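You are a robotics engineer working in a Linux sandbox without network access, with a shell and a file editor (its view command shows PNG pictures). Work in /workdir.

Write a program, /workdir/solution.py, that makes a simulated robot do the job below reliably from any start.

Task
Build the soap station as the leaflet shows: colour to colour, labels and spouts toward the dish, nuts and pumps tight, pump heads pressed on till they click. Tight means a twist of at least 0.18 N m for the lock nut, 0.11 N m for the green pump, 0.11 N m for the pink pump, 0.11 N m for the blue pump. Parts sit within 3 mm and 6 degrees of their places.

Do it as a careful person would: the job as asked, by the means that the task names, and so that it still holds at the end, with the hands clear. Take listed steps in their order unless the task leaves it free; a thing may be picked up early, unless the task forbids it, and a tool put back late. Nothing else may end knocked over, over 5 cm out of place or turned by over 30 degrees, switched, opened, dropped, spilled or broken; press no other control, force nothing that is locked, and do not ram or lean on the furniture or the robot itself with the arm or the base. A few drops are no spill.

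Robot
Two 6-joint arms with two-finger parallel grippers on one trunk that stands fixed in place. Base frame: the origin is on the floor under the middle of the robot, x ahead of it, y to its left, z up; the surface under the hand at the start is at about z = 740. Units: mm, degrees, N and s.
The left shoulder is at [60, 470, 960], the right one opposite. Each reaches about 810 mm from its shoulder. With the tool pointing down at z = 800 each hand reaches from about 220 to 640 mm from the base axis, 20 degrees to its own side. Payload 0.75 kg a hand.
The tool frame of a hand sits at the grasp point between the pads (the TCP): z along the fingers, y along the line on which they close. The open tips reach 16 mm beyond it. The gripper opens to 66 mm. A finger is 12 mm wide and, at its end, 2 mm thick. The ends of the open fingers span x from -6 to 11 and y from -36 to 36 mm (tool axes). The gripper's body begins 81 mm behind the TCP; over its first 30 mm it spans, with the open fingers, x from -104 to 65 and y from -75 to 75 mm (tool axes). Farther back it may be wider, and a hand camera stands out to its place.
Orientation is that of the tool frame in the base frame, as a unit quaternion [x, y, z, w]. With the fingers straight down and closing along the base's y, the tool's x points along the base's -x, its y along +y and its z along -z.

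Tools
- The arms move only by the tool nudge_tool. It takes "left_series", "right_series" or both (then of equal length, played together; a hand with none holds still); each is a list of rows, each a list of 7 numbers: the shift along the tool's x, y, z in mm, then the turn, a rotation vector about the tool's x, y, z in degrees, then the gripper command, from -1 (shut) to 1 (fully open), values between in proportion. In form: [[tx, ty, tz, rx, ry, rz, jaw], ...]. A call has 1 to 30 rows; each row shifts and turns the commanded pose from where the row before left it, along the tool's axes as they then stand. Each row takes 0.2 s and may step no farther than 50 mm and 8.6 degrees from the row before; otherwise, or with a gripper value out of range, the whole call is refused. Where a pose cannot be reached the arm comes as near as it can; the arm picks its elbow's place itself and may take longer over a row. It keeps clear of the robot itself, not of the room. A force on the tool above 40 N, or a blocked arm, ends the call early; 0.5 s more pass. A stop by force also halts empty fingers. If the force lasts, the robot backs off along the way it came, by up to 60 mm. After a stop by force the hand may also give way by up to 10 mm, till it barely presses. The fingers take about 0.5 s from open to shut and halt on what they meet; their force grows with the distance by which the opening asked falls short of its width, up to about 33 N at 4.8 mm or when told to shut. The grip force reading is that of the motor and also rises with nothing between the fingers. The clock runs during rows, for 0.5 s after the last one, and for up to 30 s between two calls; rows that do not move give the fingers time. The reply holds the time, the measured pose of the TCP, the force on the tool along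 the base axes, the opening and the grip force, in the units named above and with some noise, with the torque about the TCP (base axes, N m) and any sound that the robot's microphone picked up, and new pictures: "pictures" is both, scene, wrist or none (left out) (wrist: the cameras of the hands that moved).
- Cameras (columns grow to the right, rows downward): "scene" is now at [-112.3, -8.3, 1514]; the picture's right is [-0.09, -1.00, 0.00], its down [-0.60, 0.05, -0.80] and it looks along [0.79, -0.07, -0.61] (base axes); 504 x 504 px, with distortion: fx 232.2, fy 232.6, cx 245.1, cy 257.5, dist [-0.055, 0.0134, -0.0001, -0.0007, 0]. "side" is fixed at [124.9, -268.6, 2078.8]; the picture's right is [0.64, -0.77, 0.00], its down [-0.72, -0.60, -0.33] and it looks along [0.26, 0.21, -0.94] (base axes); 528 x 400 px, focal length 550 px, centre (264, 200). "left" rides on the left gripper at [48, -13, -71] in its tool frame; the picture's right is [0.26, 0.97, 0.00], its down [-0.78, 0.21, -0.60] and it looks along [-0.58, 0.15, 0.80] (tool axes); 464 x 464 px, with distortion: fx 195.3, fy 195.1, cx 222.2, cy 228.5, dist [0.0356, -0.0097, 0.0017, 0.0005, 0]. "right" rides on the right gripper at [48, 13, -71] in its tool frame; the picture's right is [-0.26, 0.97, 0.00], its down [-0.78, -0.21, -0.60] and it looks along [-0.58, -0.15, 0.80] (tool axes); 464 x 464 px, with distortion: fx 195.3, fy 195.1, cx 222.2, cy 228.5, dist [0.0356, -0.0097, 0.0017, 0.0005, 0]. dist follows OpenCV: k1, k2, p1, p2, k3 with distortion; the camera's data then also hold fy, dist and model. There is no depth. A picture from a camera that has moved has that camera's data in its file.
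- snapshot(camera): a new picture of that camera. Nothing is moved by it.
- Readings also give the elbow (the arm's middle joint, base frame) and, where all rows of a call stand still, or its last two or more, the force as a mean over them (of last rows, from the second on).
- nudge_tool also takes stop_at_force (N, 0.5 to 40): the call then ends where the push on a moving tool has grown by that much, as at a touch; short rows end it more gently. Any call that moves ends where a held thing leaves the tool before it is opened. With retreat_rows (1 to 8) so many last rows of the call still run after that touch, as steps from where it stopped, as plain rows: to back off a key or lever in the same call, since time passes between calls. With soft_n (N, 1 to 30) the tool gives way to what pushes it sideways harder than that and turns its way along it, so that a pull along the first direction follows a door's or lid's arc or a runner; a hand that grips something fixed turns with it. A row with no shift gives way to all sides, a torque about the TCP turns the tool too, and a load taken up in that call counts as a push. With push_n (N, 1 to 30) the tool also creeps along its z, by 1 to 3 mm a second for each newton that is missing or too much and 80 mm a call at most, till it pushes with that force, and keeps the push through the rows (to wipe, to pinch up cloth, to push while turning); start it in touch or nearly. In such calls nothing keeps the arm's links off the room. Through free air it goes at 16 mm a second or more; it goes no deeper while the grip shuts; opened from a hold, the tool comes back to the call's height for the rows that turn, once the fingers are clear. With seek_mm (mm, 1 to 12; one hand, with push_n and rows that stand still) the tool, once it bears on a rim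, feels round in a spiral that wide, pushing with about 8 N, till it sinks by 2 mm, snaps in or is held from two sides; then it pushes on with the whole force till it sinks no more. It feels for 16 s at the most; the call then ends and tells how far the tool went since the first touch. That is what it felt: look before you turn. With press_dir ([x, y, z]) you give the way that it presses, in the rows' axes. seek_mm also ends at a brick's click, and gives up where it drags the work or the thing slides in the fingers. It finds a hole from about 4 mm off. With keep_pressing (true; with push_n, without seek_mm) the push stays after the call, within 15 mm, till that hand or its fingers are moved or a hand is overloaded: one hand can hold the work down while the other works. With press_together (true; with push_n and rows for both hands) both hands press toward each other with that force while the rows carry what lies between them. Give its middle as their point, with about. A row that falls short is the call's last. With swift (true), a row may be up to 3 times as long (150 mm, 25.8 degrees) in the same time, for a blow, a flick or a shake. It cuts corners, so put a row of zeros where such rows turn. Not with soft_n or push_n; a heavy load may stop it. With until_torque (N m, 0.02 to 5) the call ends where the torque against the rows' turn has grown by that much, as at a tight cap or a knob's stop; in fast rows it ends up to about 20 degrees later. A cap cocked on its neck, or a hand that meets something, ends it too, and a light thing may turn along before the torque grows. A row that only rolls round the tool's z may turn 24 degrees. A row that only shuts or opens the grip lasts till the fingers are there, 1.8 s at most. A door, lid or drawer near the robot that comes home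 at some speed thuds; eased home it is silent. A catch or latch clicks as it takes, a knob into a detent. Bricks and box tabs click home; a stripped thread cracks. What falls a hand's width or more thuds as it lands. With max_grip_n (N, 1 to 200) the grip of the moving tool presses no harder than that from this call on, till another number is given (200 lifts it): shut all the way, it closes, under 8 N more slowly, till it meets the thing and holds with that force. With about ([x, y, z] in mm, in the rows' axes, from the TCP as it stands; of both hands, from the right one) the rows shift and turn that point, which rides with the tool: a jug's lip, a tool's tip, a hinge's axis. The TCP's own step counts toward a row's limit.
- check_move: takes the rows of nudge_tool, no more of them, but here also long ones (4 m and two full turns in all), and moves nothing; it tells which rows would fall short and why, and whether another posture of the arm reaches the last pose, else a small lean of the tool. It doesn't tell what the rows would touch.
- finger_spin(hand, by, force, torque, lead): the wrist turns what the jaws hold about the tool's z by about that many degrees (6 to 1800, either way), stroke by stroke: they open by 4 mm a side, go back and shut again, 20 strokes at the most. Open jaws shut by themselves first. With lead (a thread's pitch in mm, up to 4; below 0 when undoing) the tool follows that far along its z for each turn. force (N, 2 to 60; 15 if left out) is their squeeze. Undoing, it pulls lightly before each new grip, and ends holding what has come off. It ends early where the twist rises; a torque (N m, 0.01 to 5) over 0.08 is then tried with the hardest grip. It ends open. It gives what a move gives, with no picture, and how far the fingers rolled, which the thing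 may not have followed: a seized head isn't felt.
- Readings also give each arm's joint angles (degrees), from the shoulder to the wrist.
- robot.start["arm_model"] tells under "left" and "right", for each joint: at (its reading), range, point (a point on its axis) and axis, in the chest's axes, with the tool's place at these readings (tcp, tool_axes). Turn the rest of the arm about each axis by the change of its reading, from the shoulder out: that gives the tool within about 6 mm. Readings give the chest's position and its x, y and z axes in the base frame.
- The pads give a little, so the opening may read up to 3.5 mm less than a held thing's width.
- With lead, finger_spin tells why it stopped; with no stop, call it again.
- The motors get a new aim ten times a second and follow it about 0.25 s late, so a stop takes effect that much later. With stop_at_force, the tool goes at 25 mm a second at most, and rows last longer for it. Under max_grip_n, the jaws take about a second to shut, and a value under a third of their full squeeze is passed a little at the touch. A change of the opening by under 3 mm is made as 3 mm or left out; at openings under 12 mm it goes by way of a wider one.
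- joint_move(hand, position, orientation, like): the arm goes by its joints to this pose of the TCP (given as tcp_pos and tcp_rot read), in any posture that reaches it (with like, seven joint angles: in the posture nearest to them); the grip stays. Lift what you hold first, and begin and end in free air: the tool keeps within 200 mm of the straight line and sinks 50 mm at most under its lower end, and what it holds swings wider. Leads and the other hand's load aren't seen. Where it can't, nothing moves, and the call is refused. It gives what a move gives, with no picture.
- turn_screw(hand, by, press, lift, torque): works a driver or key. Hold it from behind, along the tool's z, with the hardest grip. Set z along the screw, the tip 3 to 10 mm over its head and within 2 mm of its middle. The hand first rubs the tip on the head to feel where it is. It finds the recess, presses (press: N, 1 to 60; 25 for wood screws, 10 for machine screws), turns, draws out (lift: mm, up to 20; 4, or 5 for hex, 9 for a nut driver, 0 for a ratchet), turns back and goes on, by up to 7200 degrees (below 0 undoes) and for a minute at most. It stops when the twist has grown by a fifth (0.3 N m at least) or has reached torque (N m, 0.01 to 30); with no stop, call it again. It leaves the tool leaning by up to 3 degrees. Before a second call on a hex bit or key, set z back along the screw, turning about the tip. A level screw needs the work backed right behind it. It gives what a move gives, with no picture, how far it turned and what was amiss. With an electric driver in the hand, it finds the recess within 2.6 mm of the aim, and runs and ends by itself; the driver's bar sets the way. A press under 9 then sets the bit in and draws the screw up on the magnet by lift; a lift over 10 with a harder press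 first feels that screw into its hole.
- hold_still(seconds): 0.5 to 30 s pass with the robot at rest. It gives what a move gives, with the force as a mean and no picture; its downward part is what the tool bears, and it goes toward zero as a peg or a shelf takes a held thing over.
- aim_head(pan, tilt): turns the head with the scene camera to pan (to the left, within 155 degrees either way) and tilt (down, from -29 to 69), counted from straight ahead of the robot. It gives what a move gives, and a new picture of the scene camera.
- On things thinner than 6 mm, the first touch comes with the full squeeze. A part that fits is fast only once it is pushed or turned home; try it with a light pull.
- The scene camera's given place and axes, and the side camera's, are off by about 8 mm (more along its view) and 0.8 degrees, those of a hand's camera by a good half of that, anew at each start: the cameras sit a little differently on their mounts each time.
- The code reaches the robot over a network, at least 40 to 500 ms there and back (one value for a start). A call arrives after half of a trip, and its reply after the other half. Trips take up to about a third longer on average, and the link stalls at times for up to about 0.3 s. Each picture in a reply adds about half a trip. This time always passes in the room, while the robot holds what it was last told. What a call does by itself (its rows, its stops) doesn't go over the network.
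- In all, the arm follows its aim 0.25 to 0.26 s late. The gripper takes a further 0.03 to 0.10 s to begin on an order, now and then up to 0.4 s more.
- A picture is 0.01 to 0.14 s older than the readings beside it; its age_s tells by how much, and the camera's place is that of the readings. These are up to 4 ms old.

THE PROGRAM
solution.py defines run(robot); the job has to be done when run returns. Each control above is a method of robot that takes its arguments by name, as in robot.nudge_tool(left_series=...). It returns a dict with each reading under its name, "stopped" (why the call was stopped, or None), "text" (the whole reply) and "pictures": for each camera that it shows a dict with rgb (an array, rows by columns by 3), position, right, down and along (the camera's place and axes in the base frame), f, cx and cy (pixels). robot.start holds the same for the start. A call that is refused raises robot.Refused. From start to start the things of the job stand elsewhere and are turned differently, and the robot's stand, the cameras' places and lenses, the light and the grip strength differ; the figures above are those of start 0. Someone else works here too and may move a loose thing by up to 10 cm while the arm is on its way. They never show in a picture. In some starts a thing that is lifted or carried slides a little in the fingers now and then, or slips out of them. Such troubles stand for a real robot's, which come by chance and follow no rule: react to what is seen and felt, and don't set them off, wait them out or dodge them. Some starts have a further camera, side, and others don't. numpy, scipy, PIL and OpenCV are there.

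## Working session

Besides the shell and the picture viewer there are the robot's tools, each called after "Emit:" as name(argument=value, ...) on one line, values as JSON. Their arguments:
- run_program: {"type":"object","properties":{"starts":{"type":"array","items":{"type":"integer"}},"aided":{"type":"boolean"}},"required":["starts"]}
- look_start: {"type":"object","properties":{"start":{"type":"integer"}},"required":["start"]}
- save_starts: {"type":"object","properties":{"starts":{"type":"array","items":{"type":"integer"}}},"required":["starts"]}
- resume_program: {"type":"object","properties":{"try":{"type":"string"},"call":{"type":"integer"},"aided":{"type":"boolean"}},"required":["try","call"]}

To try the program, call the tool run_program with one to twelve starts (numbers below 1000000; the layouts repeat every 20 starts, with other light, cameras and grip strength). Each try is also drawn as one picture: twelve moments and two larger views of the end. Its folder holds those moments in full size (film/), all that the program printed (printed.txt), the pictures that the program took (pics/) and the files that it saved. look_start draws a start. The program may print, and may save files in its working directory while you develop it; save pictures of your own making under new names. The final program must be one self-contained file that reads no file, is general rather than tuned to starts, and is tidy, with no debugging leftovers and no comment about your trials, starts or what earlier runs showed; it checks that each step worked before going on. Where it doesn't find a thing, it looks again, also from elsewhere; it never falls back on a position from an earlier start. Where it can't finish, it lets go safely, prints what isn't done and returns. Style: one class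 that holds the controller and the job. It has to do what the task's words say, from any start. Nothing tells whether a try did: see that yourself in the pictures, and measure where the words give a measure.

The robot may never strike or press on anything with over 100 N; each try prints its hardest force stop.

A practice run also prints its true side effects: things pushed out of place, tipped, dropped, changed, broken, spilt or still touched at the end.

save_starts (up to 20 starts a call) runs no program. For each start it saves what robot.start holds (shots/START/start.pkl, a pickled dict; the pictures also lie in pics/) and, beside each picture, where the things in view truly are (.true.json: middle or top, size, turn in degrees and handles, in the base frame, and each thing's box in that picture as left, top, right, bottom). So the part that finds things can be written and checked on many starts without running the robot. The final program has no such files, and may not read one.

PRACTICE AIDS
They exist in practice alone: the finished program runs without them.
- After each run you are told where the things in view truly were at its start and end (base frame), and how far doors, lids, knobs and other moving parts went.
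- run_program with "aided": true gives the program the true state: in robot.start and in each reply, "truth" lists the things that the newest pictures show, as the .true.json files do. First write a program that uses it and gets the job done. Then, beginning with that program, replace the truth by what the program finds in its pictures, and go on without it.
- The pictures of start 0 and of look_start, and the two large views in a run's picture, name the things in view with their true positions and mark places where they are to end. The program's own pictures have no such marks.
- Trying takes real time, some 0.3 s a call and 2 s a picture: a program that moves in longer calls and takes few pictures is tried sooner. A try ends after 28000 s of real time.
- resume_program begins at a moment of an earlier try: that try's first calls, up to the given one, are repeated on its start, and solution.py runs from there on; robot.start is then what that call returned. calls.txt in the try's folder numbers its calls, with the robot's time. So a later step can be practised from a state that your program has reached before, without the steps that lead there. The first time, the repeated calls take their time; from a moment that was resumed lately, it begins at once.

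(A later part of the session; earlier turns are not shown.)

```bash
cd /workdir && cat src/a_geom.py src/c_things.py src/d_arm.py
```

```text
import functools
import itertools
from types import SimpleNamespace as Record

import cv2
import numpy as np
from scipy.spatial import ConvexHull
from scipy.spatial.transform import Rotation

# ---------------------------------------------------------------- geometry (mm, degrees)

X, Y, Z = np.eye(3)
ORIGIN = np.zeros(3)
RAD = np.pi / 180
inv = np.linalg.inv
norm = np.linalg.norm


def unit(v):
    v = np.asarray(v, float)
    return v / (norm(v, axis=-1, keepdims=True) + 1e-12)


def wrap(angle, period=360):
    return (angle + period / 2) % period - period / 2


def frame(rotation=np.eye(3), position=(0, 0, 0)):
    pose = np.eye(4)
    pose[:3, :3], pose[:3, 3] = rotation, position
    return pose


def shift(x=0, y=0, z=0):
    return frame(position=(x, y, z))


def turn(axis, angle=1):
    return frame(cv2.Rodrigues(np.asarray(axis, float) * (angle * RAD))[0])


def twist(v):
    """The small motion [shift, rotation vector] as a pose."""
    return shift(*v[:3]) @ turn(v[3:])


def untwist(pose):
    return np.r_[pose[:3, 3], Rotation.from_matrix(pose[:3, :3]).as_rotvec(degrees=True)]


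def upright(x, y, z, yaw=0):
    return shift(x, y, z) @ turn(Z, yaw)


def yaw_of(pose):
    return np.arctan2(pose[1, 0] - pose[0, 1], pose[0, 0] + pose[1, 1]) / RAD


def bearing(v):
    return np.arctan2(v[1], v[0]) / RAD


def heading(angle):
    return np.array([np.cos(angle * RAD), np.sin(angle * RAD), 0])


def angle_between(a, b):
    return np.arccos(np.clip(unit(a) @ unit(b), -1, 1)) / RAD


def place(pose, points):
    return np.asarray(points, float) @ pose[:3, :3].T + pose[:3, 3]


def adjoint(pose):
    """Carries a small motion from a frame's own axes to those that the frame is given in."""
    a = np.zeros((6, 6))
    a[:3, :3] = a[3:, 3:] = pose[:3, :3]
    a[:3, 3:] = np.cross(pose[:3, 3], pose[:3, :3].T).T * RAD
    return a


def spread(sigmas, pose=np.eye(4)):
    """Covariance of small motions with these deviations along and about the axes of pose."""
    a = adjoint(pose) * np.asarray(sigmas, float)
    return a @ a.T


# ---------------------------------------------------------------- the arms' kinematics

UPPER_ARM, FOREARM, HAND = 305.9, 300.0, 199.75
AXES = (2, 1, 1, 2, 1, 2)


def links(shoulder, q):
    """The frames after each of the six joints, and that of the tool."""
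    steps = (turn(Z, q[0]), turn(Y, q[1]), shift(z=UPPER_ARM) @ turn(Y, q[2]),
             shift(z=FOREARM) @ turn(Z, q[3]), turn(Y, q[4]), turn(Z, q[5]), shift(z=HAND))
    return list(itertools.accumulate(steps, np.matmul, initial=shift(*shoulder)))[1:]


def forward(shoulder, q):
    return links(shoulder, q)[-1]


def jacobian(shoulder, q):
    """The small motions of the tool, in the base frame, that a degree of each joint makes."""
    return np.array([adjoint(link)[:, 3 + axis] for link, axis in zip(links(shoulder, q), AXES)]).T


def inverse(shoulder, tool):
    """Joint angles for one tool pose or an array of them; out of reach, the elbow comes out straight."""
    x, y, z = np.moveaxis(tool[..., :3, 3] - tool[..., :3, 2] * HAND - shoulder, -1, 0)
    bend = np.arccos(np.clip((x * x + y * y + z * z - UPPER_ARM ** 2 - FOREARM ** 2) / (2 * UPPER_ARM * FOREARM), -1, 1))
    lean = np.arctan2(np.hypot(x, y), z) - np.arctan2(FOREARM * np.sin(bend), UPPER_ARM + FOREARM * np.cos(bend))
    yaw = np.arctan2(y, x)
    (cy, sy), (cp, sp) = ((np.cos(a)[..., None], np.sin(a)[..., None]) for a in (yaw, lean + bend))
    u, v, w = np.moveaxis(tool[..., :3, :3], -2, 0)
    u, v = cy * u + sy * v, cy * v - sy * u
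    u, w = cp * u - sp * w, cp * w + sp * u
    return np.stack([yaw, lean, bend, np.arctan2(v[..., 2], u[..., 2]),
                     np.arccos(np.clip(w[..., 2], -1, 1)), np.arctan2(w[..., 1], -w[..., 0])], -1) / RAD
# ---------------------------------------------------------------- the gripper and the things of the job

TABLE, TRAY_FLOOR, TALLEST = 740.0, 744.0, 125.0
TIP = 16.0
COLOURS = ('green', 'pink', 'blue')
POCKETS, POSTS, ROW = (-57.0, 0.0, 57.0), (-106.0, 106.0), 35.0
BAR_TOP, STAND_HALF = 105.0, np.array([120.0, 65.0])
STAND_LEVELS = (8, 14, 21, 28)  # heights over a tray's floor at which a fallen thing may lie on the stand
STAND_FEET = np.array([(x, y, 0.0) for x in (-105, 105) for y in (-50, 50)])


def finger_model(side):
    """One finger of the shut gripper, in the tool frame."""
    near, far, heel, root = np.array([(9.8, -0.8, 13.7), (-0.5, -0.8, 13.7), (20.75, 21, -39), (-23.85, 5.3, -55)]) * (1, side, 1)
    ridge, spine = near + np.outer((0.05, 0.7), heel - near), far + np.outer((0.04, 0.8), root - far)
    edges = [edge(*ridge, unit((1, 0, -1)), unit((0.4, 0, 1)), DARK, step=1.5),
             edge(*spine, X, -X - 0.3 * side * Y, DARK, step=1.5),
             edge(near - X, far + X, -Z, Z - side * Y, DARK, step=1.5)]
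    cuts = (((-0.5, 9.5), (-0.5, 2), TIP), ((-18.5, 20.5), (4, 21), -39))
    blade = [(x, side * y, z) for xs, ys, z in cuts for x in xs for y in ys]
    return shape(edges, [solid(blade), box((-24, 24), (side * 4, side * 26), (-81, -39))])


def stand_model():
    edges = [rectangle((-119.8, 119.8), (5.15, 64.85), 32, 1, BRIGHT, BRIGHT),
             edge((-119, -64.85, 18), (119, -64.85, 18), Z, -Y, BRIGHT, BRIGHT),
             rectangle((-76.25, 76.25), (-57.1, -10.8), 18, 1, FAINT, FAINT, hole=True)]
    edges += [rectangle((x - 22.95, x + 22.95), (ROW - 22.95, ROW + 22.95), 32, 1, BRIGHT, BRIGHT, hole=True)
              for x in POCKETS]
    solids = [box((-120, 120), (-65, 65), (4, 12)), box((-120, 120), (-65, -57), (4, 18)),
              box((-120, 120), (-11, 5), (4, 18)), box((-120, 120), (5, 12), (4, 32)), box((-120, 120), (58, 65), (4, 32))]
    for x in POSTS:
        s = np.sign(x)
        edges += [edge((s * 119.8, -64, 18), (s * 119.8, 4, 18), Z, s * X, BRIGHT, BRIGHT),
                  barrel(x, ROW, (36, 95), 6, EITHER), barrel(x, ROW, (101, 116), 3.75, EITHER)]
        solids += [box((s * 76.3, s * 120), (-65, 5), (4, 18)), box((s * 80, s * 120), (5, 65), (4, 32)),
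                   box((s * 23, s * 34), (5, 65), (4, 32)), cylinder(x, ROW, (32, 97), 6), cylinder(x, ROW, (97, 119), 3.75)]
    return shape(edges, solids, period=360)


def dish_model():
    length, width = (-75, 75), (-22, 22)
    return shape([rectangle(length, width, 15.8, 1, BRIGHT, BRIGHT, radius=0.9, corner=6)], [box(length, width, (0, 16))], period=180)


def grid_model():
    length, edges, solids = (-71, 71), [], [box((-71, 71), (-18, 18), (17, 20))]
    for s in (-1, 1):
        rail = sorted((s * 18, s * 15.6))
        edges += [edge((-70, s * 18, z), (70, s * 18, z), face * Z, s * Y, DARK, FAINT, step=4) for z, face in ((20, 1), (0, -1))]
        edges += [corners(length, rail, (1, 16), DARK, step=1), edge((s * 71, -18, 20), (s * 71, 18, 20), Z, s * X, EITHER, step=1.5)]
        edges += [edge((s * x, -12, 20), (s * x, 12, 20), Z, s * X, NONE, FAINT, step=8) for x in np.linspace(-67.45, 71, 18)]
        solids.append(box(length, rail, (0, 20)))
    return shape(edges, solids, period=180)


def bar_model():
    length, width = (-118.9, 118.9), (-18.9, 18.9)
    holes = [(x, 12.1) for x in POCKETS] + [(x, 4.75) for x in POSTS]
    return shape([rectangle(length, width, 7.9, 1, WOOD, BRIGHT), rectangle(length, width, 0, -1, WOOD)]
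                 + [ring(np.array([x, 0, 7.9]), radius, 1, WOOD, BRIGHT, hole=True) for x, radius in holes],
                 [box(length, width, (0, 8))], period=180)


def supports_model():
    """The blocks under the bar, in its frame."""
    return shape([np.zeros((0, 21))], [box((s * 62, s * 88), (-25, 25), (-12, -2)) for s in (-1, 1)], period=180)


def nut_model():
    return shape([ring(Z * 18.6, 12.3, 1, EITHER, rounding=2, step=1.5), ring(ORIGIN, 12.3, -1, EITHER, step=1.5),
                  ring(Z * 18.6, 10.7, 1, NONE, BRIGHT, step=2), barrel(0, 0, (2, 16), 12.3, EITHER, step=1.5)],
                 [cylinder(0, 0, (0, 18.6), 12.3)], period=0)


def bottle_model(colour):
    hue, side = HUE[colour], (-21.85, 21.85)
    label = [edge((-16, side[0], z), (16, side[0], z), -Y, s * Z, hue, hue) for s, z in ((1, 26), (-1, 68.8))]
    label += [edge((s * 16.9, side[0], 27), (s * 16.9, side[0], 68), -Y, -s * X, hue, hue) for s in (-1, 1)]
    return shape([corners(side, side, (5, 78), hue, 3.5), rectangle(side, side, 83.15, 1, hue, radius=3.5, corner=5),
                  rectangle(side, side, 0, -1, hue, radius=3.5, corner=5), barrel(0, 0, (92, 110), 11.1, hue),
                  ring(Z * 112.3, 11.1, 1, hue, rounding=1), ring(Z * 110.5, 7.55, 1, BRIGHT, BRIGHT, hole=True, step=2), *label],
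                 [box((-21.5, 21.5), (-21.5, 21.5), (0, 83)), cylinder(0, 0, (83, 111.5), 11)], period=360)


def pump_model(colour):
    hue = HUE[colour]
    return shape([ring(Z * 18.4, 15.05, 1, hue, rounding=1.5, step=1.5), ring(ORIGIN, 15.05, -1, hue, step=1.5),
                  barrel(0, 0, (1, 16), 15.05, hue, 1.5), barrel(0, 0, (20, 27), 7.5, EITHER, 1.5),
                  ring(Z * 27.15, 7.5, 1, EITHER), barrel(0, 0, (29, 36), 3.75, EITHER, 1.5),
                  ring(Z * 38.2, 3.75, 1, EITHER, rounding=1), barrel(0, 0, (-68, -2), 2.5, EITHER, 4)],
                 [cylinder(0, 0, (0, 18.4), 15), cylinder(0, 0, (18, 27), 7.5), cylinder(0, 0, (27, 38), 3.75),
                  cylinder(0, 0, (-70, 0), 2.5)], period=0)


def head_model(colour):
    hue, levels = HUE[colour], ((1, 15.6), (-1, 14))
    spout = [edge((s, -52, z), (s, -13, z), face * Z, s * X, hue, radius=2, step=1.5) for s in (-1, 1) for face, z in levels]
    spout += [edge((-2, -52, z), (2, -52, z), face * Z, -Y, hue, radius=2, step=1.5) for face, z in levels]
    return shape([ring(Z * 17.5, 11.4, 1, hue, rounding=1.5, step=1.5), ring(ORIGIN, 11.4, -1, hue, step=1.5),
                  barrel(0, 0, (1, 15), 11.4, hue, 1.5), *spout],
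                 [cylinder(0, 0, (0, 17.5), 11.4), box((-3, 3), (-54, -10), (12, 17.5))], period=360)


def tray_model(rack):
    edges = [rectangle((-134.2, 134.2), (-114, 114), 14.3, 1, EITHER, radius=2, corner=12, step=5)]
    solids = [box((s * 129, s * 134), (-114, 114), (0, 14.5)) for s in (-1, 1)]
    solids += [box((-134, 134), (s * 109, s * 114), (0, 14.5)) for s in (-1, 1)]
    if rack:
        across, along = (-54.4, -18.4), (-97, 97)
        edges += [rectangle(across, along, 78, 1, EITHER, EITHER), rectangle(across, along, 64, -1, EITHER, corner=10)]
        solids += [box(across, along, (64, 78))] + [box(across, (s * 89, s * 97), (4, 64)) for s in (-1, 1)]
    return shape(edges, solids, period=360 if rack else 180)


def leaflet_model():
    up, face = np.array([(0.445, 0, 0.896), (-0.896, 0, 0.445)])
    a, b, c, d = outline = np.array([-210 * Y, 210 * Y, 210 * Y + 297 * up, -210 * Y + 297 * up])
    sides = ((a, b, -up), (b, (b + c) / 2, Y), (a, (a + d) / 2, -Y))
    return shape([edge(start, end, face, 0.1 * out - face, BRIGHT, step=8) for start, end, out in sides],
                 [solid([*outline, *outline + X])], period=360)


@functools.cache
def model_of(name):
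    first, *rest = name.split()
    if first in COLOURS:
        return {'bottle': bottle_model, 'pump': pump_model, 'head': head_model}[rest[0]](first)
    if rest == ['tray']:
        return tray_model(first == 'bottle')
    return {'stand': stand_model, 'dish': dish_model, 'grid': grid_model, 'bar': bar_model, 'nut': nut_model,
            'leaflet': leaflet_model, 'supports': supports_model}[first]()
# ---------------------------------------------------------------- what an arm can do

JOINT_LOW, JOINT_HIGH = np.array([-120, -30, 18, -100, 12, -168]), np.array([120, 78, 150, 100, 122, 168])
STIFFNESS = np.array([43, 265, 227, 10.4, 37, 10.4]) * 1000 * RAD * RAD  # N mm of work per square degree
ARM_ERRORS = (0.6, 0.4, 0.4, 2.2, 2.2, 2.2, 4.5, 4.5, 7, 0.5, 0.5, 0.5, 5, 5, 6, 0.3, 0.3, 0.3)  # joints, camera, shoulder
STROKE, TORQUE_NOISE, UPRIGHT, DETOUR = 290.0, 0.035, np.eye(4), 8.0
FINGERS = {side: finger_model(side) for side in (-1, 1)}
PALM = shape([np.zeros((0, 21))], [box((-28, 28), (-78, 78), (-110, -64)), box((-108, -20), (-29, 29), (-138, -79)),
                                   box((20, 68), (-29, 29), (-94, -58)), box((-38, 38), (-38, 38), (-225, -105))])
PLINTH = np.array([(190, y, z) for y in range(-600, 600, 5) for z in (810, 835)])  # the front edge of the robot's own stand
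FOREARM_BODY = shape([np.zeros((0, 21))], [cylinder(0, 0, (-FOREARM, 30), 42)])


def sag(q):
    """How far the joints come to rest beyond their aims under the arm's weight."""
    return np.array([0, 0.45 + 1.2 * np.sin(q[1] * RAD), 0.55, 0, 0, 0])


def friction(q):
    """How far an aim has to lead before its joint moves."""
    return np.array([0.26, 0.4 + 0.5 * np.sin(q[1] * RAD), 0.42, 0.1, 0.13, 0.25])


def effort(q):
    """How awkward a posture is; infinite beyond the joints' limits."""
    room = np.minimum(q - JOINT_LOW, JOINT_HIGH - q)
    cost = (np.maximum(1 - room / (10, 10, 27, 60, 25, 30), 0) ** 2) @ (1, 1, 6, 2, 2, 2) + np.abs(q[..., 5]) / 300
    return np.where(room.min(-1) < 0, np.inf, cost + np.maximum(30 - q[..., 2], 0) ** 2 / 12)


def pointing(point, yaw, tilt=0.0, lean=0.0):
    """The tool at a point, fingers down, its camera looking toward yaw, its fingers tilted that way too."""
    return upright(*point, yaw) @ turn(X, lean) @ turn(Y, 180 - tilt)


def pinch(point, yaw, tilt=0.0):
    """The tool's pose for holding with the ends of the pads, the fingertips reaching down to a point."""
    rise = 6 * abs(np.cos(tilt * RAD)) + 9.8 * max(np.sin(tilt * RAD), 0)
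    return pointing(point + rise * Z, yaw, tilt) @ shift(z=6 - TIP)


def withdrawn(tool, height):
    """A tool pose moved back from a grip: upward, as nearly as the plane between the fingers allows."""
    return shift(*height * unit(Z - tool[:3, 1] * tool[2, 1])) @ tool


def fingers_at(width):
    return [(model, shift(y=side * width / 2)) for side, model in FINGERS.items()]


def hand_at(tool, width):
    return [(model, tool @ pose) for model, pose in fingers_at(width)] + [(PALM, tool)]


def eased(steps):
    """The shares of a way after each row, with a gentle start and end."""
    sizes = np.r_[0.4, np.ones(max(int(np.ceil(steps - 0.8)), 0)), 0.4] if steps > 0.4 else np.ones(1)
    return np.cumsum(sizes) / sizes.sum()


def gap_to(points, bodies, limit):
    """The least distance, up to limit, between points and bodies, given as (model, pose)."""
    for model, pose in bodies:
        ends = place(pose, model.corners)
        near = points[points[:, 2] > ends[:, 2].min() - limit]
        near = near[((near > ends.min(0) - limit) & (near < ends.max(0) + limit)).all(1)]
        if len(near):
            limit = min(limit, distances(model.planes, place(inv(pose), near)).min())
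        if limit < -5:
            break
    return limit


def crowding(tool, width, points, least=0.0):
    """How near the hand comes to these points on its way down to a tool pose; infinite if nearer than least."""
    gap = gap_to(points, [body for z in (0, 15, 40, 70) for body in hand_at(withdrawn(tool, z), width + 8)], 6)
    return np.inf if gap < least else 3 * (1 - gap / 6) ** 2


def apart(first, second):
    """How far the stand's feet lie apart at two of its poses."""
    return norm((place(first, STAND_FEET) - place(second, STAND_FEET))[:, :2], axis=1).max()


def grips(width, low, yaws, at=(0, 0), tilts=range(-40, 51, 10), cost=0.0):
    """Ways to hold a thing, in its frame: across this width, with the fingertips low mm above its foot."""
    return [Record(pose=pinch(np.array([*at, low]), yaw, tilt), width=width, tilt=tilt, cost=cost) for yaw in yaws for tilt in tilts]


def long_grips(width, low):
    return [grip for x in (0, -30, 30) for grip in grips(width, low, LENGTHWISE, (x, 0), cost=abs(x) / 30)]


def stalk_grips(width, height, cost):
    """Ways to hold a thin round part of a thing from the side, this far along its axis."""
    return [Record(pose=upright(0, 0, height, yaw) @ turn(Y, 180 - tilt) @ shift(z=5 - TIP), width=width, tilt=tilt, cost=cost)
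            for yaw in ROUND for side in (-1, 1) for tilt in side * np.arange(50, 131, 20)]


def handling(lift, entry, home, ways, poses=(UPRIGHT,), rest=0.0, twist=0.0, travel=0.0, makeshifts=(), plain=0.52, seeks=0):
    """lift: the rise that frees a thing; entry, home and rest: how far above its seat it meets its opening, is surely
    in it and comes to lie; poses: how it may stand or lie on a floor; twist and travel: what its thread takes;
    makeshifts: grips that serve only to move it to a better place; plain: the share of its outline that must show;
    seeks: how often the hand may feel round with it."""
    play = (0.4, 0.4, 2.5, 0.3, 0.3, 0.5) if twist else (0.8, 0.8, 2.5, 1.5, 1.5, 2) if rest else (1.2, 1.2, 0.4, 0.3, 0.3, 1.5)
    return Record(lift=lift, entry=entry, home=home, rest=rest, twist=twist, travel=travel, grips=ways, poses=poses,
                  makeshifts=makeshifts, plain=plain, seeks=seeks, play=play)


def lying(radius):
    return shift(z=radius) @ turn(Y, 90)


ROUND, LENGTHWISE, ANY_TILT = range(0, 360, 15), (0, 180), range(-120, 121, 10)
KINDS = {
    'dish': handling(30, 6, 1.2, long_grips(44, 7.5), plain=0.68, seeks=2),
    'grid': handling(30, 11.8, 2.4, long_grips(36, 12.5)),
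    'bottle': handling(35, 20, 2.5, grips(22, 88, ROUND, tilts=ANY_TILT), [UPRIGHT, lying(21.85)]),
    'bar': handling(40, 27.5, 2.5, long_grips(37.8, 0), [UPRIGHT, shift(z=12)]),
    'nut': handling(30, 14, 11.2, grips(24.6, 3, ROUND, tilts=ANY_TILT), [UPRIGHT, lying(12.3)], rest=7.7, twist=0.18, travel=2200),
    'pump': handling(95, 15.3, 11, grips(30, 3, ROUND, tilts=ANY_TILT), [shift(z=74), lying(15)], rest=6, twist=0.11, travel=720,
                     makeshifts=stalk_grips(7.5, 33, 2) + stalk_grips(5, -25, 3) + stalk_grips(5, -58, 3.5)),
    'head': handling(30, 11, 7.9, grips(22.8, 3, (-120, -105, -90, -75, -60))
                     + grips(22.8, 3, (60, 75, 90, 105, 120), cost=0.5), rest=5.5, seeks=2),
}
STAND_GRIPS = [grip for x in (-112, -85, -57, -28, 0, 28, 57, 85, 112) for grip in grips(59.7, 20, LENGTHWISE, (x, ROW), cost=abs(x) / 110)]
STAND_GRIPS += [grip for x in (-100, 100) for grip in grips(40, 20, (-90, 90), (x, ROW), cost=1.5)]


def kind_of(name):
    return None if name.endswith('tray') else next((KINDS[word] for word in name.split() if word in KINDS), None)


def leaflet_steps(pockets, pumps):
    """The leaflet's panels, each a list of steps, with seats in the stand's frame; hosts are what a thing goes onto.

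    pockets tells where each colour goes, pumps in which order the pumps are taken.
    """
    def step(action, name, x, y, z, *hosts):
        return Record(action=action, name=name, seat=shift(x, y, z), hosts=hosts, costs=None, stuck=[], tries=0, checked=False)

    return [[step('put', 'dish', 0, -34, 12)],
            [step('put', 'grid', 0, -34, 16, 'dish')],
            [step('put', colour + ' bottle', x, ROW, 12) for colour, x in pockets.items()],
            [step('put', 'bar', 0, ROW, 97, *(colour + ' bottle' for colour in pockets))],
            [step(action, f'nut {k + 1}', x, ROW, BAR_TOP) for action in ('put', 'screw') for k, x in enumerate(POSTS)],
            [step(action, colour + ' pump', pockets[colour], ROW, 109, colour + ' bottle') for colour in pumps for action in ('put', 'screw')],
            [step(action, colour + ' head', x, ROW, 136, colour + ' pump') for colour, x in pockets.items() for action in ('put', 'press')]]
```

```bash
cd /workdir && cat src/e_core.py
```

```text
class Trouble(Exception):
    """A step did not work."""


class SoapStation:
    """Keeps an estimate of the arms' errors and of where the things are, moves the arms, and does the job."""

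    # ------------------------------------------------------------ the estimate

    def __init__(self, robot):
        self.robot, self.things, self.trays, self.rng = robot, {}, [], np.random.default_rng(0)
        self.panels, self.unexplored, self.clicks, self.misses = [], TALLEST, 0, 0
        self.cov = np.zeros((0, 0))
        self.jitter = self.reserve(np.zeros(6))
        self.arms = [self.make_arm(name, side) for name, side in (('left', 1), ('right', -1))]
        self.read(robot.start)
        for arm in self.arms:
            arm.aim = arm.q - sag(arm.q)

    def reserve(self, sigmas):
        """Makes room in the covariance for further unknowns, and tells their indices."""
        first = len(self.cov)
        self.cov = np.pad(self.cov, (0, len(sigmas)))
        self.cov[first:, first:] = np.diag(np.square(sigmas))
        return np.arange(first, len(self.cov))

    def make_arm(self, name, side):
        start = self.robot.start
        shoulder = np.array([60.0, 470.0 * side, 0]) + start['chest position']
        sigmas = np.array(ARM_ERRORS)
        if side > 0:
            sigmas[[12, 13, 17]] = 0  # the left shoulder fixes the frame in which things are told
        return Record(name=name, side=side, shoulder=shoulder, base=shift(*shoulder), offset=np.zeros(6),
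                      mount=inv(self.tcp(start, name)) @ make_view(start['pictures'][name]).pose,
                      slot=self.reserve(sigmas), lead=np.zeros(6), jaw=1.0, held=None)

    def add_thing(self, name, pose, sigmas):
        """Takes a thing to lie loose at this pose, with these deviations along and about the base's axes."""
        slot = self.things[name].slot if name in self.things else self.reserve(np.zeros(6))
        thing = self.things.setdefault(name, Record(name=name, model=model_of(name), kind=kind_of(name), slot=slot))
        thing.seat, thing.turned, thing.twist, thing.clicked, thing.least = None, 0.0, 0.0, False, 0.48
        self.assume(thing, None, pose, sigmas, frame(pose[:3, :3].T))
        return thing

    def assume(self, thing, parent, pose, sigmas, about=np.eye(4)):
        """Starts afresh on where a thing is: at this pose, in the frame of a parent thing, a hand or the base."""
        thing.parent, thing.pose = parent, pose
        self.renew(thing.slot, 0)
        self.cov[np.ix_(thing.slot, thing.slot)] = spread(sigmas, about)

    def renew(self, slot, sigmas):
        self.cov[slot, :] = self.cov[:, slot] = 0
        self.cov[slot, slot] = np.square(sigmas)

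    def loosen(self, slot, sigmas):
        self.cov[slot, slot] += np.square(sigmas)

    def pose_of(self, item):
        """The true pose of a thing or of an arm's tool."""
        if item is None:
            return np.eye(4)
        if hasattr(item, 'shoulder'):
            return self.tool_at(item, item.q)
        return self.pose_of(item.parent) @ item.pose

    @staticmethod
    def tool_at(arm, q):
        return arm.base @ forward(ORIGIN, q + arm.offset)

    @staticmethod
    def joints_for(arm, tool):
        return inverse(ORIGIN, inv(arm.base) @ tool) - arm.offset

    def dependence(self, item):
        """The small motions of a thing or tool, in the base frame, that a unit of each unknown makes."""
        if item is None:
            return np.zeros((6, len(self.cov)))
        if hasattr(item, 'shoulder'):
            h = self.dependence(None)
            h[:, item.slot[:6]] = adjoint(item.base) @ jacobian(ORIGIN, item.q + item.offset)
            h[:, item.slot[12:]] = adjoint(item.base)
            h[:, self.jitter] = adjoint(self.pose_of(item))
        else:
            h = self.dependence(item.parent)
            h[:, item.slot] = adjoint(self.pose_of(item))
        return h

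    def match(self, view, model, pose, dependence, behind=(), doubt=0.0):
        """Fits a model, expected at pose, to a hand's picture; doubt is a further covariance of that pose."""
        arm = view.arm
        camera = self.pose_of(arm) @ arm.mount
        h = dependence - self.dependence(arm)
        h[:, arm.slot[6:12]] -= adjoint(camera)
        h = adjoint(inv(pose)) @ h
        expected, cov = inv(camera) @ pose, h @ self.cov @ h.T + spread((0.15,) * 6) + doubt
        fit = fit_pose(view, model, expected, cov, [(other, inv(camera) @ at) for other, at in behind])
        fit.h, fit.prior, fit.away = h, cov, untwist(inv(expected) @ fit.pose)
        return fit

    def absorb(self, fit, least):
        """Corrects the estimate by a fit if that is convincing; a fit is lost if the picture speaks against it."""
        fit.good = fit.share >= least and fit.count >= 14 and fit.off < 5
        fit.lost = not fit.good and fit.shown >= 28
        if fit.good:
            gain = self.cov @ fit.h.T @ inv(np.eye(6) + fit.info @ (fit.prior + spread((0.02 * norm(fit.away),) * 6)))
            self.correct(gain @ (fit.info @ fit.away + fit.pull))
            self.cov -= gain @ fit.info @ fit.h @ self.cov
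            self.cov = (self.cov + self.cov.T) / 2
        return fit

    def correct(self, change):
        for arm in self.arms:
            arm.offset = arm.offset + change[arm.slot[:6]]
            arm.mount = arm.mount @ twist(change[arm.slot[6:12]])
            arm.base = arm.base @ twist(change[arm.slot[12:]])
        for thing in self.things.values():
            thing.pose = thing.pose @ twist(change[thing.slot])

    def see(self, view, thing, least=0.5, slides=((0.1, 1.5), (1, 5))):
        """Measures a thing in the newest picture, allowing that it has crept or slid if it then fits clearly better.

        slides are the shares of its slack that are tried, each with the penalty that its fit has to make up for.
        """
        known, best = (view, thing.model, self.pose_of(thing), self.dependence(thing), self.bodies(thing)), Record(score=-np.inf)
        for share, penalty in ((0, 0), *slides):
            if best.score < 21 - penalty:
                fit = self.match(*known, share * self.slack(thing))
                fit.score, fit.slid = 25 * fit.share * min(fit.count / 40, 1) - fit.off ** 2 / 2 - penalty, share
                best = max(best, fit, key=lambda fit: fit.score)
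        if best.share >= least:
            self.cov[np.ix_(thing.slot, thing.slot)] += best.slid * self.slack(thing)
        return self.absorb(best, least)

    def watch(self, view, *things):
        """Measures these things in a picture; the stand must not be lost from two pictures running."""
        fits = [self.see(view, thing, thing.least) for thing in things]
        if things[0] is self.things['stand']:
            self.misses = (self.misses + 1) * fits[0].lost
            if self.misses > 1:
                raise Trouble('the stand is not where it was')
        return fits

    def slack(self, thing):
        """The covariance of the ways in which a thing may have slid: in the fingers, on its seat or on the table."""
        if hasattr(thing.parent, 'shoulder'):
            return spread((3, 0.3, 3, 1, 5, 2), inv(thing.pose) @ shift(z=10))
        if thing.parent is not None:
            return spread(thing.kind.play)
        return spread((5, 5, 0.5, 0.3, 0.3, 4), frame(thing.pose[:3, :3].T))

    def see_fingers(self, view):
        """Measures where the camera sits on the hand, from the outline of the open fingers."""
        arm, bare = view.arm, Record(**{**vars(view), 'covered': 0 * view.covered})
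        edges = [np.c_[place(pose, model.edges[:, :3]), model.edges[:, 3:]] for model, pose in fingers_at(arm.width)]
        both = shape(edges, [box((0, 1), (0, 1), (100, 101))])
        return self.absorb(self.match(bare, both, self.pose_of(arm), self.dependence(arm)), 0.75)

    def cover(self, view):
        """Marks the part of a hand's picture that its fingers hide."""
        height, width = view.covered.shape
        uv = np.stack(np.meshgrid(np.arange(1.5, width, 4), np.arange(1.5, height, 4)), -1)
        ends, mask = 150 * rays(view, uv), False
        for model, pose in fingers_at(view.arm.width):
            camera = inv(pose) @ view.arm.mount
            mask = mask | hidden(model.planes, place(camera, ends), camera[:3, 3], 1.5)
        view.covered = cv2.resize(mask.reshape(uv.shape[:2]).astype(np.float32), (width, height))

    # ------------------------------------------------------------ moving

    @staticmethod
    def tcp(reply, name):
        return frame(Rotation.from_quat(reply[name + '_tcp_rot']).as_matrix(), reply[name + '_tcp_pos'])

    def read(self, reply):
        for arm in self.arms:
            arm.q = inverse(arm.shoulder, self.tcp(reply, arm.name))
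            arm.width = reply[arm.name + '_grip_width']
        self.clicks += any(word in reply.get('heard', '') for word in ('snap', 'click'))
        self.reply = reply

    def play(self, arm, aims, look=False, may_stop=False, **options):
        """Sends the arm's aim through these joint angles, one a row, and returns a picture if asked to look."""
        rows, at = [], forward(ORIGIN, arm.aim)
        for aim in [*aims, aims[-1]]:
            goal = forward(ORIGIN, aim)
            step = untwist(inv(at) @ goal)
            count = int(max(norm(step[:3]) / 49, norm(step[3:]) / 8.5)) + 1
            for left in range(count, 0, -1):
                step = untwist(inv(at) @ goal) / left
                rows.append([*map(float, step), arm.jaw])
                at = at @ twist(step)
        arm.aim = aims[-1]
        for first in range(0, len(rows), 30):
            view = self.nudge(arm, rows[first:first + 30], look and first + 30 >= len(rows), **options)
            if self.reply['stopped']:
                arm.aim, arm.lead = arm.q, np.zeros(6)
                if not may_stop:
                    raise Trouble(f'the {arm.name} arm was stopped: {self.reply["stopped"]}')
                break
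        return view

    def nudge(self, arm, rows, look, **options):
        self.read(self.robot.nudge_tool(**{arm.name + '_series': rows}, pictures='wrist' if look else 'none', **options))
        if not look:
            return None
        view = make_view(self.reply['pictures'][arm.name])
        view.arm, view.q = arm, arm.q
        self.cover(view)
        self.renew(self.jitter, (0.2, 0.2, 0.2, 0.08, 0.08, 0.08))
        self.loosen(arm.slot[:6], 0.015)
        if arm.held:
            self.cov[np.ix_(arm.held.slot, arm.held.slot)] += 0.002 * self.slack(arm.held)
        return view

    def follow(self, arm, path, look=False, push=None, loads=None, **options):
        """Moves through joint angles, each aim leading its joint by the friction.

        With push (N) it expects contact at the end; loads are forces and torques to be exerted along the way.
        """
        aims, aim, last, moved = [], arm.aim, arm.q, np.zeros(6, bool) | (loads is not None)
        for q in path:
            moving = np.abs(q - last) > 0.04
            last = np.where(moving, q, last)
            arm.lead = np.where(moving, np.sign(q - (path[len(aims) - 1] if aims else arm.q)), arm.lead)
            moved |= moving
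            aim = np.where(moved, last - sag(q) + arm.lead * friction(q), aim)
            aims.append(aim)
        if loads is not None:
            aims = [aim + self.strain(arm, q, *load) for aim, q, load in zip(aims, path, loads)]
        if push is not None:
            strain = self.strain(arm, path[-1], push)
            aims += [aim + strain * share for share in eased(norm(push) / 3)]
        view = self.play(arm, aims, look, **options)
        if push is None and loads is None:
            rest, band = arm.q - sag(arm.q), friction(arm.q)
            arm.aim = np.where(moved, 0.3 * arm.aim + 0.7 * (rest + arm.lead * band), np.clip(arm.aim, rest - band, rest + band))
        return view

    def strain(self, arm, q, force, torque=ORIGIN):
        """The lead of the aims that makes the tool push with this force (N) and torque (N mm)."""
        motion = adjoint(inv(shift(*self.tool_at(arm, q)[:3, 3])) @ arm.base) @ jacobian(ORIGIN, q + arm.offset)
        return motion.T @ np.r_[force, torque * RAD] / STIFFNESS

    def line(self, arm, start, goal, pace=25.0):
        """The joint angles along a straight way, at pace mm a row."""
        step = untwist(inv(start) @ goal)
        shares = eased(max(norm(step[:3]) / pace, norm(step[3:]) / min(7, pace / 2)))
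        return [self.joints_for(arm, start @ twist(step * share)) for share in shares]

    def swing(self, arm, start, goal, pace):
        """The joint angles along an even way between two postures."""
        tools = [forward(ORIGIN, start + (goal - start) * share) for share in np.linspace(0, 1, 7)]
        steps = np.array([untwist(inv(a) @ b) for a, b in zip(tools, tools[1:])])
        rows = 6 * max(norm(steps[:, :3], axis=1).max() / pace, norm(steps[:, 3:], axis=1).max() / 8)
        return [start + (goal - start) * share for share in eased(rows)]

    def slide(self, arm, goal, pace=25.0, **options):
        return self.follow(arm, self.line(arm, self.pose_of(arm), goal, pace), **options)

    def relax(self, arm):
        """Takes the strain off the joints, so that the hand stays where it is when it lets go."""
        arm.lead = np.zeros(6)
        self.play(arm, [arm.aim + (arm.q - sag(arm.q) - arm.aim) * share for share in (0.4, 0.8, 1)])

    def look(self, arm):
        return self.play(arm, [arm.aim], look=True)

    def set_jaws(self, arm, width, look=False, **options):
        arm.jaw = float(np.clip(width / 33 - 1, -1, 1))
        return self.play(arm, [arm.aim], look, **options)

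    # ------------------------------------------------------------ keeping clear

    def bodies(self, *but):
        return [(thing.model, self.pose_of(thing)) for thing in self.things.values() if all(thing is not other for other in but)]

    def obstacles(self, *but):
        return np.vstack([place(pose, model.skin) for model, pose in self.bodies(*but)] + [PLINTH])

    def clearance(self, arm, q, points, width, load=None, limit=20.0):
        """The least distance, up to limit, of hand, forearm and load (model, pose in the hand) from points and table."""
        frames = [arm.base @ link for link in links(ORIGIN, q + arm.offset)]
        bodies = hand_at(frames[6], width) + ([(load[0], frames[6] @ load[1])] if load else [])
        height = min(place(pose, model.corners)[:, 2].min() for model, pose in bodies) - self.floor_at(frames[6][:3, 3])
        return gap_to(points, bodies + [(FOREARM_BODY, frames[3])], min(limit, height - self.unexplored))

    def raised(self, arm, q, level):
        """A posture with the tool as at q but no lower than level, drawn toward the shoulder as far as need be."""
        tool = self.tool_at(arm, q)
        tool[2, 3] = max(tool[2, 3], level)
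        inward = unit((arm.shoulder - tool[:3, 3]) * (1, 1, 0))
        for pull in range(0, 200, 10):
            above = self.joints_for(arm, shift(*inward * pull) @ tool)
            if above[2] > min(q[2], 32) - 0.1:
                break
        above[5] = q[5] + wrap(above[5] - q[5])
        return np.clip(above, np.minimum(q, JOINT_LOW), np.maximum(q, JOINT_HIGH))

    def rise(self, arm, height, pace=12.0, **options):
        """Draws the hand up, straight as far as its reach allows."""
        goal = withdrawn(self.pose_of(arm), height)
        path = list(itertools.takewhile(lambda q: q[2] > 14, self.line(arm, self.pose_of(arm), goal, pace)))
        last = path[-1] if path else arm.q
        return self.follow(arm, path + self.swing(arm, last, self.raised(arm, last, goal[2, 3]), pace), **options)

    def travel(self, arm, goal, look=False, margin=14.0):
        """Goes to a tool pose in free air, by the lowest way that keeps clear of everything."""
        end = self.joints_for(arm, goal)
        load = (arm.held.model, arm.held.pose) if arm.held else None
        points, width = self.obstacles(arm.held), arm.width if arm.held else max(arm.width, 33 * (arm.jaw + 1))
        ends = [(self.tool_at(arm, q)[:3, 3], self.clearance(arm, q, points, width, load)) for q in (arm.q, end)]

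        def spare(q):
            at = self.tool_at(arm, q)[:3, 3]
            needed = min(margin, *(gap - 1.5 + 0.15 * norm(at - point) for point, gap in ends))
            return self.clearance(arm, q, points, width, load, margin) - needed

        best = None
        for level in range(770 if arm.held else 890, 1080, 30):
            stops = [arm.q, self.raised(arm, arm.q, level), self.raised(arm, end, level), end]
            legs = [(a, b) for a, b in zip(stops, stops[1:]) if np.abs(a - b).max() > 0.05] or [(arm.q, end)]
            least = min(spare(q) for a, b in legs for q in self.swing(arm, a, b, 14))
            if best is None or least > best[0]:
                best = least, legs
            if least >= 0:
                break
        if best[0] < -margin / 2:
            raise Trouble(f'the {arm.name} arm has no clear way')
        path = [q for a, b in best[1] for q in self.swing(arm, a, b, 30 if arm.held else 44)]
        return self.follow(arm, path, look)

    def park(self, arm):
        self.travel(arm, pointing(arm.shoulder + (250, 40 * arm.side, 70), 0))

    def make_room(self, arm):
        for other in self.arms:
            if other is not arm and norm(self.pose_of(other)[:2, 3] - other.shoulder[:2]) > 300:
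                self.park(other)

    def viewpoint(self, arm, target, distance, yaw, tilt, lean=0.0):
        """The tool pose from which the hand's camera shows a point in the free part of its picture."""
        tool = pointing(ORIGIN, yaw, tilt, lean)
        return shift(*target - place(tool, arm.mount[:3, 3] + distance * unit((-0.33, 0.08 * arm.side, 0.94)))) @ tool
```

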